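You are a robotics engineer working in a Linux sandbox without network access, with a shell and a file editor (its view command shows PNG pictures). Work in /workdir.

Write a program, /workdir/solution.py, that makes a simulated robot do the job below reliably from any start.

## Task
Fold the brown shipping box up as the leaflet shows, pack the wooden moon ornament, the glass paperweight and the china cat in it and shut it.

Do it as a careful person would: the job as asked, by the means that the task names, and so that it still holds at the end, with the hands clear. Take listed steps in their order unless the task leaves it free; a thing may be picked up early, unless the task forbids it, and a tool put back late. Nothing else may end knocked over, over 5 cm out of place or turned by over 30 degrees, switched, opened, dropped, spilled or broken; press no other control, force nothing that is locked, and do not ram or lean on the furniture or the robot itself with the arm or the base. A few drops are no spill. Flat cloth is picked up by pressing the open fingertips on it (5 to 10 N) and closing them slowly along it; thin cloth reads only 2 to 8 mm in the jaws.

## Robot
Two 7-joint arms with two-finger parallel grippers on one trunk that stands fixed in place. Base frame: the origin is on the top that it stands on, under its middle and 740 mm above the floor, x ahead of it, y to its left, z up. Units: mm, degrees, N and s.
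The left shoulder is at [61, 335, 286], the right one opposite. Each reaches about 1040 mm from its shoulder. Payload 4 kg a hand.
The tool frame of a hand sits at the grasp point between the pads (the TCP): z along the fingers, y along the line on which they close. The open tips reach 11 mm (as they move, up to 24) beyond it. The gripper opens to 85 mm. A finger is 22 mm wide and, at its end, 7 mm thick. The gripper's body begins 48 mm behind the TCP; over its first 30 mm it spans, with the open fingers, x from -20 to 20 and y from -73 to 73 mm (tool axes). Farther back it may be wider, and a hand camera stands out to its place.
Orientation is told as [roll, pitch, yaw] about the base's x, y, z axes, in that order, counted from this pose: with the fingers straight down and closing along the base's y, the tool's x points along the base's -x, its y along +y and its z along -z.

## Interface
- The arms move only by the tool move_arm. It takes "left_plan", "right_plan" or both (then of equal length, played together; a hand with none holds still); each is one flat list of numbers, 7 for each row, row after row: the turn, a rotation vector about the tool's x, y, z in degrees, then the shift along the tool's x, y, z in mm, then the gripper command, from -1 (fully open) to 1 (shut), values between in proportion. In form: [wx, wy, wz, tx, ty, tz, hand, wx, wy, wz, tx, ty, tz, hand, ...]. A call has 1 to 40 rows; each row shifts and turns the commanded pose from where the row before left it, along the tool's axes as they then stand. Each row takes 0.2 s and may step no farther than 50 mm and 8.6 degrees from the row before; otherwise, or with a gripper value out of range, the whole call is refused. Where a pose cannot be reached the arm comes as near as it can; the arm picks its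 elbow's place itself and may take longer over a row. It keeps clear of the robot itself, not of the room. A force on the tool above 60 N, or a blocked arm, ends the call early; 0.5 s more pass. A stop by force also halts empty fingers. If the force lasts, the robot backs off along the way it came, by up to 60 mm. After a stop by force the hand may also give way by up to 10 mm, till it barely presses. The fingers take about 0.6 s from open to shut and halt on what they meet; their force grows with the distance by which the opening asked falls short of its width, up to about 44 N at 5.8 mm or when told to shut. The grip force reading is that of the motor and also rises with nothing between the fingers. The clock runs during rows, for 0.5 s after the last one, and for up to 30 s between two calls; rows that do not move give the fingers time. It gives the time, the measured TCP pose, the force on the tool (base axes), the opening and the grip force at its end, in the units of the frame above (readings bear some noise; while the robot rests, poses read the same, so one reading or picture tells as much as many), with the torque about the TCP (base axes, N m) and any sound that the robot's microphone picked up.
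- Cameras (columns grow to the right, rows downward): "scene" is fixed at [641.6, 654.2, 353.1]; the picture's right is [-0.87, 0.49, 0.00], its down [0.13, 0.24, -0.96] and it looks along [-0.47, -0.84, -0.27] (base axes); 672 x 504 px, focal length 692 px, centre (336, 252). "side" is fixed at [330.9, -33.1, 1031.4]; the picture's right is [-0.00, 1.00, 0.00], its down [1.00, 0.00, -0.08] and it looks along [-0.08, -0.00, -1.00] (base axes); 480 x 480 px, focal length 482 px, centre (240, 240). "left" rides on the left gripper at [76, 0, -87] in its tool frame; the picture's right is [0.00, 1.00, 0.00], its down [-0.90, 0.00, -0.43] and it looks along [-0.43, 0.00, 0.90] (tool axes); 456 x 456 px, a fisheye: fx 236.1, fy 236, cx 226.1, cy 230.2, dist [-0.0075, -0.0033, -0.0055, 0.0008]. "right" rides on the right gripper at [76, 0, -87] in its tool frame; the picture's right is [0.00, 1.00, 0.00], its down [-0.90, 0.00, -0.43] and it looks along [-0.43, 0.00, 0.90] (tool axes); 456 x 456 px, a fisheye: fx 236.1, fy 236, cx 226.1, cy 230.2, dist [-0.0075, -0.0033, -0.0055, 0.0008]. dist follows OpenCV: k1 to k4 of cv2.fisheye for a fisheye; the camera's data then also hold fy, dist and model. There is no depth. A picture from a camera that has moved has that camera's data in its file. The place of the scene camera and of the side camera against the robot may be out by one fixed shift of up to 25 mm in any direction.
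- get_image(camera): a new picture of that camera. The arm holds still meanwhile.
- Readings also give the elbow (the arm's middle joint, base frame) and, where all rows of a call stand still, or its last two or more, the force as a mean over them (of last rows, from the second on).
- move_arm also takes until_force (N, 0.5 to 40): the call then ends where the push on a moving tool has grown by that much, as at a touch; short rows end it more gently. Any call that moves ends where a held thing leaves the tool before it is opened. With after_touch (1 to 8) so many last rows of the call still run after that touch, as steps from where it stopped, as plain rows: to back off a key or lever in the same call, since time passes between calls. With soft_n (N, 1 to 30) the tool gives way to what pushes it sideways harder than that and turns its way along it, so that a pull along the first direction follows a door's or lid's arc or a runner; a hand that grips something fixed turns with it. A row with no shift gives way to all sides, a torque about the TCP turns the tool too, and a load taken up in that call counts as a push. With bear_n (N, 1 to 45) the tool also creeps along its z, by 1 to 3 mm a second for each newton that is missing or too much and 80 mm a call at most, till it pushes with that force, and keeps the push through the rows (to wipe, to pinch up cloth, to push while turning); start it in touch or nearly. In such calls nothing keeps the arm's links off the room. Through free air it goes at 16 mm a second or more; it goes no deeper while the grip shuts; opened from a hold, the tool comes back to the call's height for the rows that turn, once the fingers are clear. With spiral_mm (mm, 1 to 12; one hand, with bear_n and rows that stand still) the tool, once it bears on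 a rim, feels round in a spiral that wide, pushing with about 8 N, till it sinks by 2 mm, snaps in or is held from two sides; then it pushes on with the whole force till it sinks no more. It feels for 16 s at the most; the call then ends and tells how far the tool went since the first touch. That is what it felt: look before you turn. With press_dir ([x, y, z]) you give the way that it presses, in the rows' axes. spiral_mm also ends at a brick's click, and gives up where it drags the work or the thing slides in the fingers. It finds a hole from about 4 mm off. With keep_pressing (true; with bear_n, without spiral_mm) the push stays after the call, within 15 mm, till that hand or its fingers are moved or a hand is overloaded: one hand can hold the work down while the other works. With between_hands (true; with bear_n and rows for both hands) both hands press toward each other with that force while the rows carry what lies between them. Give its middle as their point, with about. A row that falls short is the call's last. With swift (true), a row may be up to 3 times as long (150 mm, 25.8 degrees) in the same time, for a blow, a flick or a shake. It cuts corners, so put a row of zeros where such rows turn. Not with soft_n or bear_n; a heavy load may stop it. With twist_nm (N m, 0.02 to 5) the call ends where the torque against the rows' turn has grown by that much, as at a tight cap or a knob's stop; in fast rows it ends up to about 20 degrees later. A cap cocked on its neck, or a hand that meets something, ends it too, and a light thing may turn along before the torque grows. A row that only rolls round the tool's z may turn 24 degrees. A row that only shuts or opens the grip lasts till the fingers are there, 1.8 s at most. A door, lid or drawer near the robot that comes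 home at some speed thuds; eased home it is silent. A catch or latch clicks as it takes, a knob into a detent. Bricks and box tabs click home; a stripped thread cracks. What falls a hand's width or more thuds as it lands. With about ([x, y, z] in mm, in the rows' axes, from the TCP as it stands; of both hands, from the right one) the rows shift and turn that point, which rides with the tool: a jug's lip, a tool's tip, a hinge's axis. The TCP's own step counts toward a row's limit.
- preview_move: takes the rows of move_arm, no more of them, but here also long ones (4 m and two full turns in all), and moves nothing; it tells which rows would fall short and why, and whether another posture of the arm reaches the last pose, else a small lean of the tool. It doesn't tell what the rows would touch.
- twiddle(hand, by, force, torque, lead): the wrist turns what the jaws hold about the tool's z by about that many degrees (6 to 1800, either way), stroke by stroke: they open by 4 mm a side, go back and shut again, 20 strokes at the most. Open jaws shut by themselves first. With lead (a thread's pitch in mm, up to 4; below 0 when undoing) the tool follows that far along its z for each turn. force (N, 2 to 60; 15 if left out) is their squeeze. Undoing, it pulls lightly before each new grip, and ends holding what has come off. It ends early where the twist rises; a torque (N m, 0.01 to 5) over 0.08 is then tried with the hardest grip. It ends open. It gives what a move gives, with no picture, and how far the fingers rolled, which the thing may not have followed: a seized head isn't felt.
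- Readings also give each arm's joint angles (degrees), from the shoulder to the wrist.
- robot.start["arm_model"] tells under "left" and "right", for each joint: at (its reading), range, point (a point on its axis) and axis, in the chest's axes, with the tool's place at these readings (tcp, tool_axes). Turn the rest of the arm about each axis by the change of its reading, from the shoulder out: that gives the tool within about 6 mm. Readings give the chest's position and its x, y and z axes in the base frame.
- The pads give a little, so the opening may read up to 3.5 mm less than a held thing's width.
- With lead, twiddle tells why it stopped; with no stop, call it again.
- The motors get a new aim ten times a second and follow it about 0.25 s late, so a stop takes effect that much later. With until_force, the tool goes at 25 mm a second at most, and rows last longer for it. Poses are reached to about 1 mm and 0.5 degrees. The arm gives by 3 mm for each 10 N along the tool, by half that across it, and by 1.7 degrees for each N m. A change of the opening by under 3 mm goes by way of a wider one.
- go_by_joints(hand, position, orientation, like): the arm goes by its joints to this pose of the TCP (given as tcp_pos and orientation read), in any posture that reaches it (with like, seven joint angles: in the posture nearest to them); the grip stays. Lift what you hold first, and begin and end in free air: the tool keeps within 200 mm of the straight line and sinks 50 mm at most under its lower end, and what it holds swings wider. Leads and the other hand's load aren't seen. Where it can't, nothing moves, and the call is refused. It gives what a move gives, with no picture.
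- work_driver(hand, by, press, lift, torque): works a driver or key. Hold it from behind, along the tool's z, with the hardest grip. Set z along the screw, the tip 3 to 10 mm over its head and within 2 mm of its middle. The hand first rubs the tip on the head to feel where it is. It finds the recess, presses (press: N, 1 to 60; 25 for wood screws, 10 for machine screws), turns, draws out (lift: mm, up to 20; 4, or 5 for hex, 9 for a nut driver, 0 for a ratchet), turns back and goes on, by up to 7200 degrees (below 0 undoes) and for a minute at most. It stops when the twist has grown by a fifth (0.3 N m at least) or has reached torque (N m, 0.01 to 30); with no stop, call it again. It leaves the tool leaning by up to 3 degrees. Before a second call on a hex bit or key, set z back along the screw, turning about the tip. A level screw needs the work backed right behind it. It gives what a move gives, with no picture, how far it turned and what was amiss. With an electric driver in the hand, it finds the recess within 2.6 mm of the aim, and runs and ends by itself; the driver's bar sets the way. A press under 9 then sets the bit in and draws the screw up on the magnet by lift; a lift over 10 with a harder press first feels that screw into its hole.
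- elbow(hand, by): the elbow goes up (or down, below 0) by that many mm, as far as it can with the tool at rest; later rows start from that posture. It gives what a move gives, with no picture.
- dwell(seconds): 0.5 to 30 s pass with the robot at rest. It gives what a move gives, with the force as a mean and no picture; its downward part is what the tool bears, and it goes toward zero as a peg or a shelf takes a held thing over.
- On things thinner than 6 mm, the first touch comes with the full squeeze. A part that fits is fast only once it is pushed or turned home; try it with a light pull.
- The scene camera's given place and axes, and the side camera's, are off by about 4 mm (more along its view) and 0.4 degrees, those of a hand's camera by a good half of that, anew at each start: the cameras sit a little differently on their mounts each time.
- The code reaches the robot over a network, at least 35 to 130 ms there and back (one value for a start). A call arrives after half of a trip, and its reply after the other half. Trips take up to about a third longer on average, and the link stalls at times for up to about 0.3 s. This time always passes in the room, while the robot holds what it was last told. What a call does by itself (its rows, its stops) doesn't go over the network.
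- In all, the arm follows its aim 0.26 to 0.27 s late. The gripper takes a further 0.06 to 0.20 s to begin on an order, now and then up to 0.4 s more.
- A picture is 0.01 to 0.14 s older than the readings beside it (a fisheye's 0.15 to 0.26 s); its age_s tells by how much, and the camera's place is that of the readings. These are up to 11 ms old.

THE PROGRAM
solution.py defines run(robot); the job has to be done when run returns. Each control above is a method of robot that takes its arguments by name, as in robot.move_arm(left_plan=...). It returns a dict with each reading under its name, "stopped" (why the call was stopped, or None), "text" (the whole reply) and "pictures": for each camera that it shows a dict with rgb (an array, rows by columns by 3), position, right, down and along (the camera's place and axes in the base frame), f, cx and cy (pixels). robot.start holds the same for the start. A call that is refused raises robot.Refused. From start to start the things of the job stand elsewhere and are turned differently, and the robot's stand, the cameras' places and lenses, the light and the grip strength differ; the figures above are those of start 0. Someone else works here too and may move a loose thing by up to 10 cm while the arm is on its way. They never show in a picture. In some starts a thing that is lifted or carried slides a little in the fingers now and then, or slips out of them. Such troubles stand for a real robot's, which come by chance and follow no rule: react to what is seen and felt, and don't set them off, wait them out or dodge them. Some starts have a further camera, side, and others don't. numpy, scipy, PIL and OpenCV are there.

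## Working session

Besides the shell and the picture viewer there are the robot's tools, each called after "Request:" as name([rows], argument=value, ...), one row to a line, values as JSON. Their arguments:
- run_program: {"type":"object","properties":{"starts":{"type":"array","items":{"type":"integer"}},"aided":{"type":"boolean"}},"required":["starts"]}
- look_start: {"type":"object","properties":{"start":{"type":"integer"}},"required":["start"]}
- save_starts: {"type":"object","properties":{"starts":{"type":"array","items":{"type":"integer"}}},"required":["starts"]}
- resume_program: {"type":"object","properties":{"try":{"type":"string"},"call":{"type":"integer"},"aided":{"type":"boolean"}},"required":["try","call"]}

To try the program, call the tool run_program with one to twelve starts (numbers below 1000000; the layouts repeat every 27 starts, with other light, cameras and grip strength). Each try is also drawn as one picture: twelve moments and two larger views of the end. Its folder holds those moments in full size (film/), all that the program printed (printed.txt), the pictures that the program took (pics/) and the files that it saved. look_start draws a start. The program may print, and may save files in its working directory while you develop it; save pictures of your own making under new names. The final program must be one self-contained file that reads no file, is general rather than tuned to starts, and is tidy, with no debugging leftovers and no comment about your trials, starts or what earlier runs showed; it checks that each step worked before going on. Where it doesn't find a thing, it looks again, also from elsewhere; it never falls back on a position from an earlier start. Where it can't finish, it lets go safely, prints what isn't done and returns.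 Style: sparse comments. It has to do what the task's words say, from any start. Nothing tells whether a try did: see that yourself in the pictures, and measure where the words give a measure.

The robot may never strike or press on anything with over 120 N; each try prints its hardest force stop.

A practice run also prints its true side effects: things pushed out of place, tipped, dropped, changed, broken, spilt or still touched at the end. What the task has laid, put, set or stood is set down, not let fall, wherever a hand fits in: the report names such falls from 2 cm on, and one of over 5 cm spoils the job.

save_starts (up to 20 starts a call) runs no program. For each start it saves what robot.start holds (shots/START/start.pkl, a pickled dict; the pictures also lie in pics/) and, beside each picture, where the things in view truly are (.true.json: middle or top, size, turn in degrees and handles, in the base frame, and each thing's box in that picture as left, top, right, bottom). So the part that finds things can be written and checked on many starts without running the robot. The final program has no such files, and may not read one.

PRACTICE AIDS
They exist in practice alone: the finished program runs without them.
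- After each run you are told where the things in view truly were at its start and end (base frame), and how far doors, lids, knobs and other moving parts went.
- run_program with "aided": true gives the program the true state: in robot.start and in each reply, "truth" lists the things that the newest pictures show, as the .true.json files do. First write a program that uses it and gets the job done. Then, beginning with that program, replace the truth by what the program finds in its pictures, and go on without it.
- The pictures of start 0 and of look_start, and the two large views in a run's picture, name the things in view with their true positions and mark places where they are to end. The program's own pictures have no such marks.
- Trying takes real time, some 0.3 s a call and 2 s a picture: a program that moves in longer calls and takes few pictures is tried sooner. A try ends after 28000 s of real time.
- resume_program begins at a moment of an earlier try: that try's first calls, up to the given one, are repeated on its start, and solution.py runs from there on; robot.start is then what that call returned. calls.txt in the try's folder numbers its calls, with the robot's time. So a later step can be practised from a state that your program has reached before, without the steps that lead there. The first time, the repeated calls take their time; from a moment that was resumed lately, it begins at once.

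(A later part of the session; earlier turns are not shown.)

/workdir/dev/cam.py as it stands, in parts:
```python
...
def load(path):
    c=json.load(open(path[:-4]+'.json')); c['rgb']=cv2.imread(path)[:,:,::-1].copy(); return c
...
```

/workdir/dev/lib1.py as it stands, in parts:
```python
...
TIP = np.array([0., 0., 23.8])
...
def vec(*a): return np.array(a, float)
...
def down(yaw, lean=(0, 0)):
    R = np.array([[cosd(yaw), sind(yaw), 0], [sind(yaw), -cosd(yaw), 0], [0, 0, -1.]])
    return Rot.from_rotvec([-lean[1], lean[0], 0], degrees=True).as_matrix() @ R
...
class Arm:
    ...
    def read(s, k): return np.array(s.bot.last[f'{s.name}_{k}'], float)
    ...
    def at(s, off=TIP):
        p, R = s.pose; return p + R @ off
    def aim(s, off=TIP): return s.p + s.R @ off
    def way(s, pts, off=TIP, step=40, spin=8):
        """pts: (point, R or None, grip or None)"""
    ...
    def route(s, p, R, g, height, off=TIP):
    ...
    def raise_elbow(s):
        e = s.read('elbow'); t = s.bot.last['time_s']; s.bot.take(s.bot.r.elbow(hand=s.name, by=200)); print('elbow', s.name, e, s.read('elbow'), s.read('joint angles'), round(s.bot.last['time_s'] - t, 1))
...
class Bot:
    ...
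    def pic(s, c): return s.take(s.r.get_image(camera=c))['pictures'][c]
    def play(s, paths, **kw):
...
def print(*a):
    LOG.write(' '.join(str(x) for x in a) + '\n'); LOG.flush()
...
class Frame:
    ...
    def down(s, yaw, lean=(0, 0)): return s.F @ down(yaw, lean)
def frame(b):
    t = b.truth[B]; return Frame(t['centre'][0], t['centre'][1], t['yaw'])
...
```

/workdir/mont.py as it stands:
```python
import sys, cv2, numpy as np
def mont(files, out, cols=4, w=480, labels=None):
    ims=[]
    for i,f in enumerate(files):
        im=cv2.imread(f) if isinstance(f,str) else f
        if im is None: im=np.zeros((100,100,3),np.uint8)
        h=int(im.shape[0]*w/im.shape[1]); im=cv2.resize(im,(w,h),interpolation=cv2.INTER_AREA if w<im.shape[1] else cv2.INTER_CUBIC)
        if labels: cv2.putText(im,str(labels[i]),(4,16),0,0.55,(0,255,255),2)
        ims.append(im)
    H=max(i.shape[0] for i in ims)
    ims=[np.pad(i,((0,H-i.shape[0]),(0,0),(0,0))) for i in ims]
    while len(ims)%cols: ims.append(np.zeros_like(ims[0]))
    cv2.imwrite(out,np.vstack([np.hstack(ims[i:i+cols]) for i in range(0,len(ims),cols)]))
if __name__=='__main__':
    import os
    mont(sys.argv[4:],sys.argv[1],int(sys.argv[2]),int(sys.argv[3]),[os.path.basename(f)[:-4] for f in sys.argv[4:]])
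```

View /workdir/m1.png

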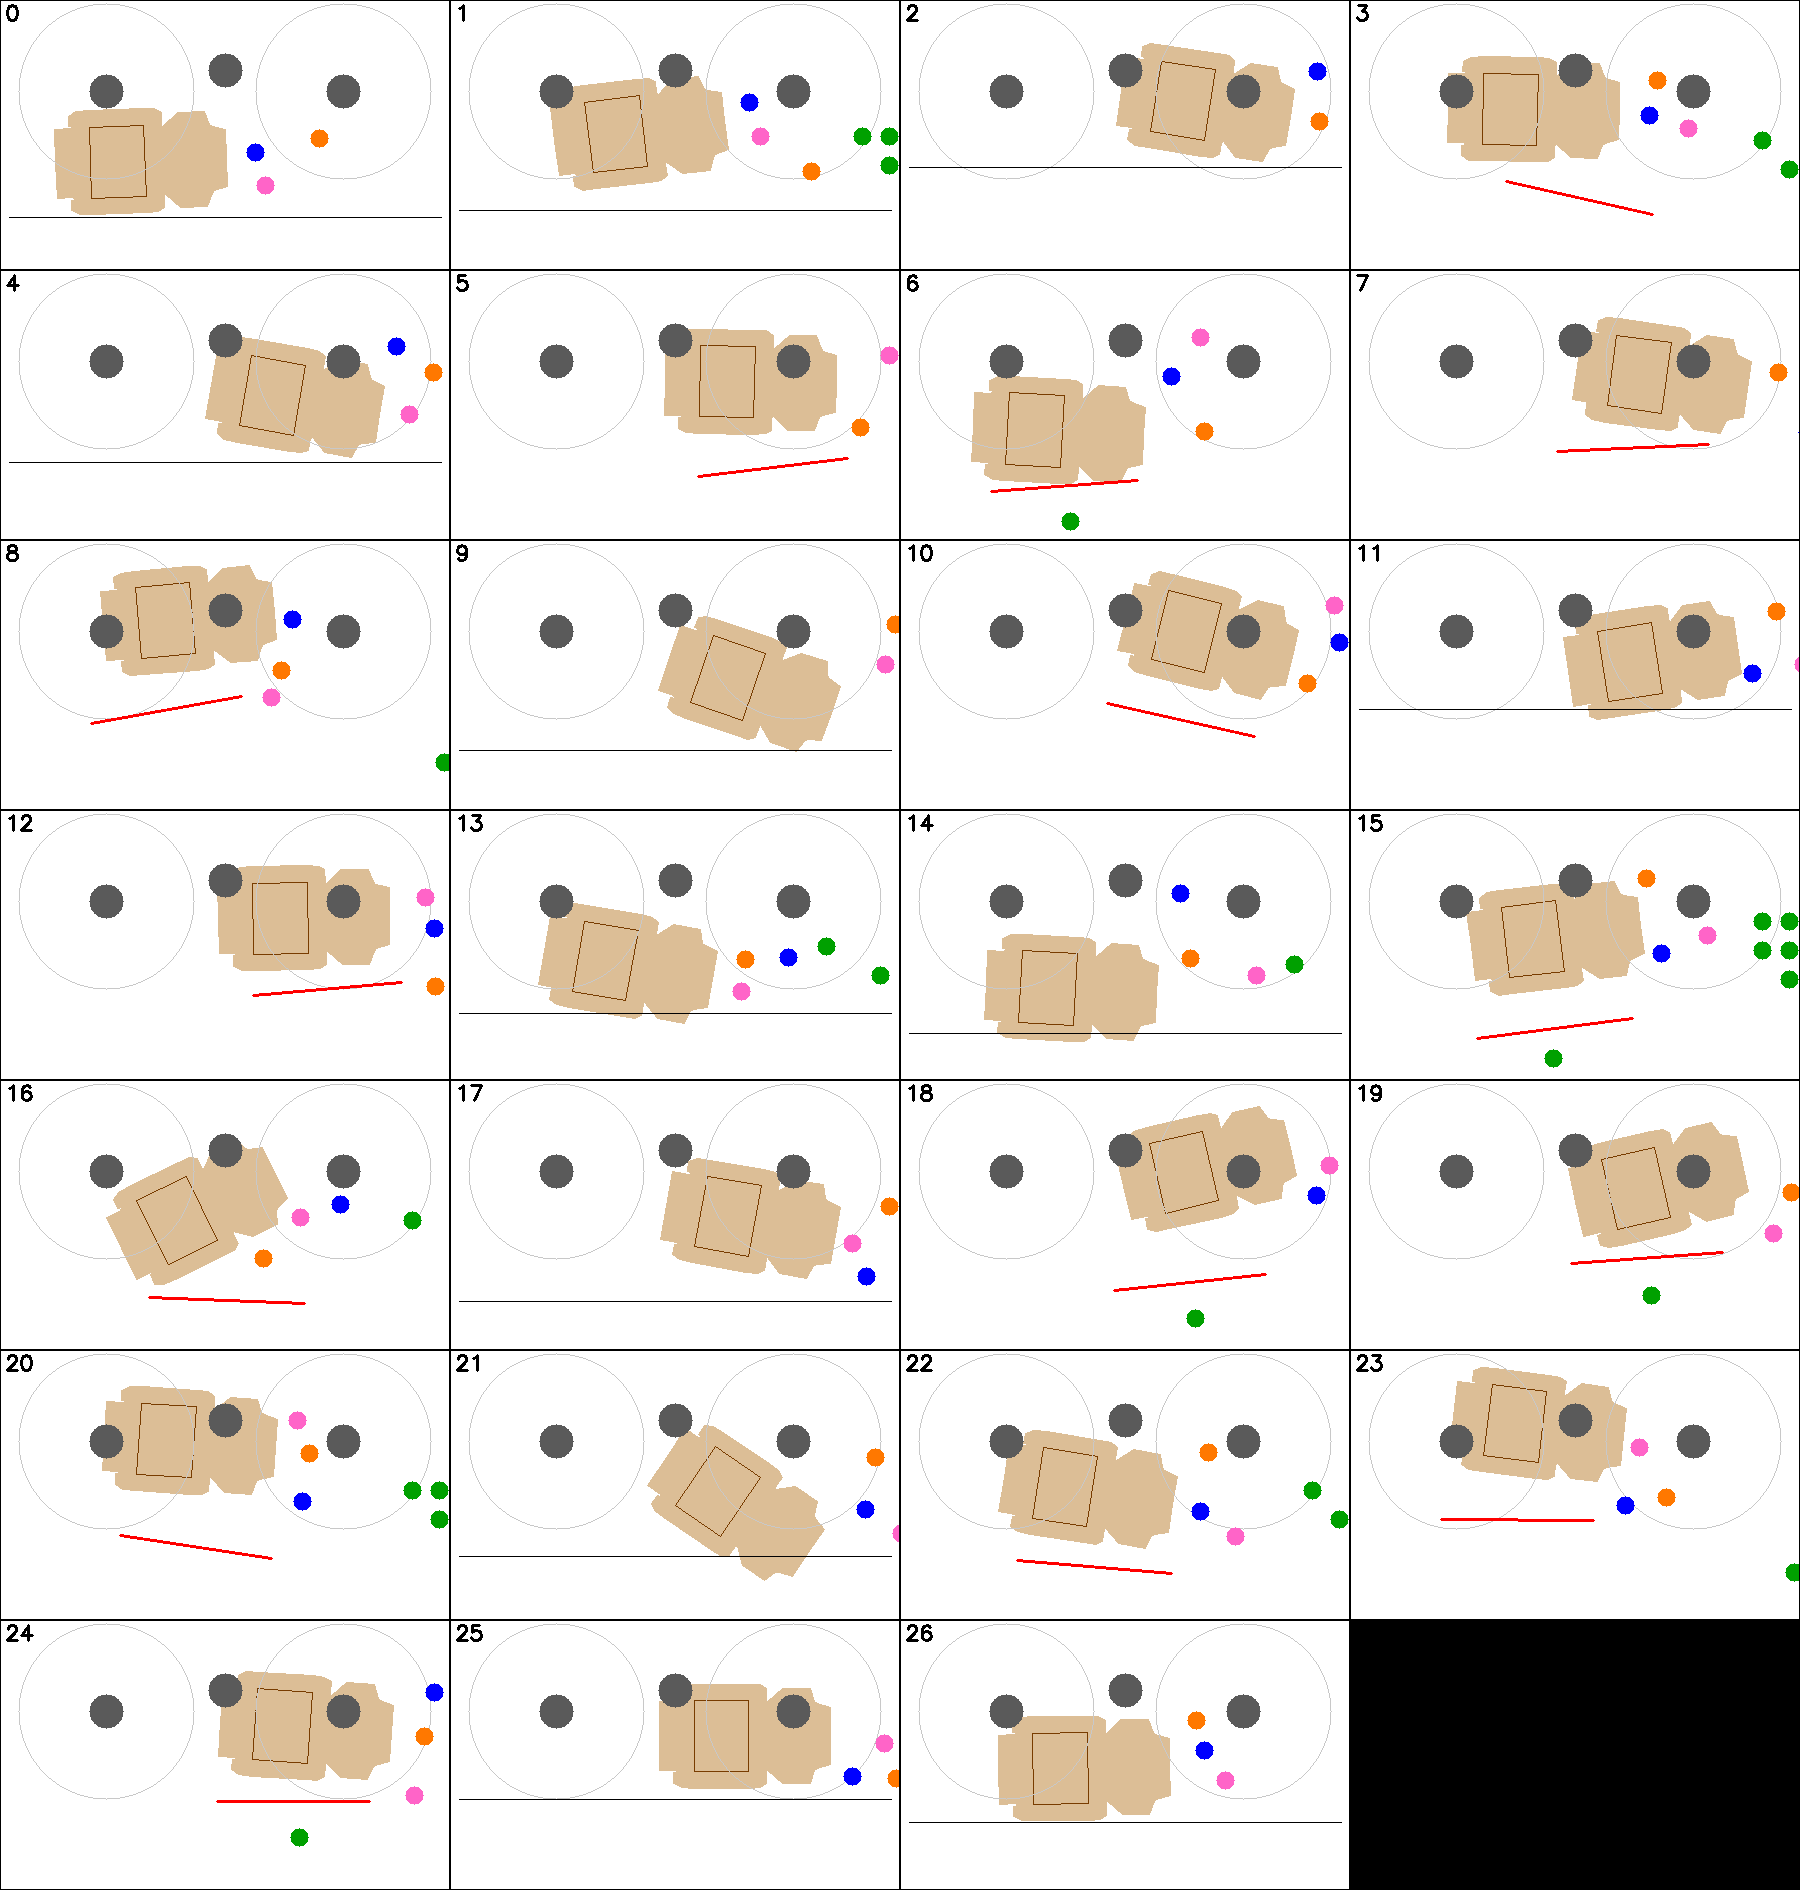

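```bash
cd /workdir; ls -l --time-style=full-iso runs/046_start*/log.txt runs/046_start*/solution.py | cut -c30-; cat > dev/e16.py <<'EOF'
import pickle
def run(robot):
    b = Bot(robot); L, R = b.left, b.right
    b.play({a: a.way([vec(*a.aim()[:2], max(a.aim()[2], 320))]) for a in (L, R)})
    def park():
        b.play({a: a.route(vec(330, 300 * a.sign, 320), down(0), 1, 320) for a in (L, R)})
        for a in (L, R): a.raise_elbow()
    park()
    def rows(a, poses):
        p, M = a.p, a.R; out = []
        for q, N in poses:
            q = q - N @ TIP
            out += [*Rot.from_matrix(M.T @ N).as_rotvec(degrees=True), *(M.T @ (q - p)), 1]; p, M = q, N
        return [float(x) for x in out]
    D = []
    def pv(tag, **kw):
        try:
            r = robot.preview_move(**{k + '_plan': rows(getattr(b, k), v) for k, v in kw.items()}); t = r['text']
        except robot.Refused as e: t = 'REFUSED ' + str(e); r = {}
        D.append((tag, kw, t))
        if len(D) < 3: print(tag, {k: v for k, v in r.items() if k != 'pictures'})
        print(tag, t[:260].replace('\n', ' / '))
    for yaw in (0, -90, 90, 180):
        for y in (-140, -70, 0, 70):
            h = down(-80 if yaw < 180 else -100)
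            pv(('post', yaw, y), left=[(vec(280, y, 100), h if yaw != 90 else down(0)), (vec(280, y, 3), down(yaw if yaw != 90 else 60)), (vec(-100, y, 3), down(yaw if yaw != 90 else 60))])
    for yaw in (-45, -135, 45):
        for lean in (0, 15, 30, 45):
            M = down(yaw, (lean * .707, -lean * .707))
            pv(('ped', yaw, lean), left=[(vec(300, 90, 100), down(-45)), (vec(300, 90, 3), M), (vec(60, 330, 3), M)])
    for yl, yr in ((90, -90), (0, 0), (-90, -90), (0, -90), (-90, 90)):
        for lean in (0, 12):
            A, Bq = down(yl, (0, lean)), down(yr, (0, -lean))
            pv(('pair', yl, yr, lean), left=[(vec(330, 200, 3), A), (vec(330, 200, 3), A), (vec(330, -100, 3), A)], right=[(vec(330, -200, 3), Bq), (vec(330, -100, 3), Bq), (vec(330, -100, 3), Bq)])
    for yl, yr in ((0, 180), (-90, 90), (0, 0), (-90, 180)):
        for lean in (0, 10):
            A, Bq = down(yl, (lean, 0)), down(yr, (-lean, 0))
            pv(('file', yl, yr, lean), left=[(vec(450, 200, 3), A), (vec(450, 0, 3), A), (vec(200, 0, 3), A)], right=[(vec(260, -60, 3), down(90)), (vec(200, 0, 3), Bq), (vec(200, 0, 3), Bq)])
    pickle.dump(D, open('probe.pkl', 'wb')); pickle.dump(robot.start['arm_model'], open('model.pkl', 'wb'))
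EOF
cd dev; cat lib1.py e16.py > ../solution.py
```

```text
 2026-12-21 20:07:06.447387877 +0000 runs/046_start16/log.txt
 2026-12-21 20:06:50.019326271 +0000 runs/046_start16/solution.py
 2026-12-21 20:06:36.495386097 +0000 runs/046_start19/log.txt
 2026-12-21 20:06:12.200794748 +0000 runs/046_start19/solution.py
 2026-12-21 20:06:52.895387072 +0000 runs/046_start2/log.txt
 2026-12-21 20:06:26.086132188 +0000 runs/046_start2/solution.py
 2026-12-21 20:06:53.267387094 +0000 runs/046_start21/log.txt
 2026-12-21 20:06:27.961470817 +0000 runs/046_start21/solution.py
 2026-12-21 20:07:06.551387883 +0000 runs/046_start23/log.txt
 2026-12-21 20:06:49.872646989 +0000 runs/046_start23/solution.py
 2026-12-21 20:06:31.379385793 +0000 runs/046_start8/log.txt
 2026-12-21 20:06:08.535539853 +0000 runs/046_start8/solution.py
```

Request:
run_program(starts=[17], aided=true)

```text
start 17: the program ran to its end; ended at 12 s after 50 calls; force stops 0; side effects: none; picture: runs/047_start17/film.png
truly, at the start (base frame, mm): brown shipping box middle [184.0, 147.0, 2.0], turned -10.0 degrees; wooden moon ornament middle [158.0, 597.0, 14.0], turned -8.0 degrees; brown shipping box inside top [184.0, 149.0, 3.0], turned -10.0 degrees; glass paperweight middle [352.0, 532.0, 16.0], turned -74.0 degrees; china cat middle [261.0, 494.0, 14.0], turned 14.0 degrees; brown shipping box right front ear middle [286.0, 26.0, 2.0], turned to -0.0 degrees (shut 90.0, open 0.0); brown shipping box right side middle [304.0, 127.0, 2.0], turned to 0.0 degrees (shut 90.0, open 0.0); brown shipping box front wall middle [167.0, 50.0, 2.0], turned to -0.0 degrees (shut 90.0, open 0.0); brown shipping box wall top middle [163.0, 24.0, 2.0], turned to -0.0 degrees (shut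 90.0, open 0.0); brown shipping box inner wall middle [158.0, -1.0, 2.0], turned to 0.0 degrees (shut 90.0, open 0.0); brown shipping box right back ear middle [321.0, 224.0, 2.0], turned to 0.0 degrees (shut 90.0, open 0.0); brown shipping box lid flap middle [232.0, 426.0, 2.0], turned to 0.0 degrees (shut 90.0, open 0.0); brown shipping box right lid wing middle [328.0, 322.0, 2.0], turned to 0.0 degrees (shut 90.0, open 0.0); brown shipping box back wall middle [201.0, 245.0, 2.0], turned to -0.0 degrees (shut 90.0, open 0.0); model tree middle [235.0, 770.0, 22.0], turned 90.0 degrees; brown shipping box lid middle [217.0, 338.0, 2.0], turned to 0.0 degrees (shut 90.0, open 0.0)
truly, at the end (base frame, mm): brown shipping box middle [184.0, 147.0, 2.0], turned -10.0 degrees; wooden moon ornament middle [158.0, 597.0, 14.0], turned -8.0 degrees; brown shipping box inside top [184.0, 149.0, 3.0], turned -10.0 degrees; glass paperweight middle [352.0, 532.0, 16.0], turned -74.0 degrees; china cat middle [261.0, 494.0, 14.0], turned 14.0 degrees; brown shipping box right lid wing middle [328.0, 322.0, 2.0], turned to 0.0 degrees (shut 90.0, open 0.0); brown shipping box right back ear middle [321.0, 224.0, 2.0], turned to 0.0 degrees (shut 90.0, open 0.0); brown shipping box lid middle [217.0, 338.0, 2.0], turned to 0.0 degrees (shut 90.0, open 0.0); brown shipping box back wall middle [201.0, 245.0, 2.0], turned to -0.0 degrees (shut 90.0, open 0.0); brown shipping box lid flap middle [232.0, 426.0, 2.0], turned to 0.0 degrees (shut 90.0, open 0.0); brown shipping box right side middle [304.0, 127.0, 2.0], turned to 0.0 degrees (shut 90.0, open 0.0); brown shipping box left lid wing middle [108.0, 360.0, 2.0], turned to 0.0 degrees (shut 90.0, open 0.0); brown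 shipping box left back ear middle [81.0, 265.0, 2.0], turned to 0.0 degrees (shut 90.0, open 0.0); brown shipping box right front ear middle [286.0, 26.0, 2.0], turned to -0.0 degrees (shut 90.0, open 0.0)
truly, parts that move: brown shipping box right front ear turns from 90 (shut) to 0 (open) degrees: -0 at the start, -0 to -0 on the way, -0 at the end; brown shipping box right side turns from 90 (shut) to 0 (open) degrees: 0 at the start, 0 to 0 on the way, 0 at the end; brown shipping box front wall turns from 90 (shut) to 0 (open) degrees: -0 at the start, -0 to -0 on the way, -0 at the end; brown shipping box wall top turns from 90 (shut) to 0 (open) degrees: -0 at the start, -0 to -0 on the way, -0 at the end; brown shipping box inner wall turns from 90 (shut) to 0 (open) degrees: 0 at the start, 0 to 0 on the way, 0 at the end; brown shipping box right back ear turns from 90 (shut) to 0 (open) degrees: 0 at the start, 0 to 0 on the way, 0 at the end; brown shipping box lid flap turns from 90 (shut) to 0 (open) degrees: 0 at the start, 0 to 0 on the way, 0 at the end; brown shipping box right lid wing turns from 90 (shut) to 0 (open) degrees: 0 at the start, 0 to 0 on the way, 0 at the end
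```

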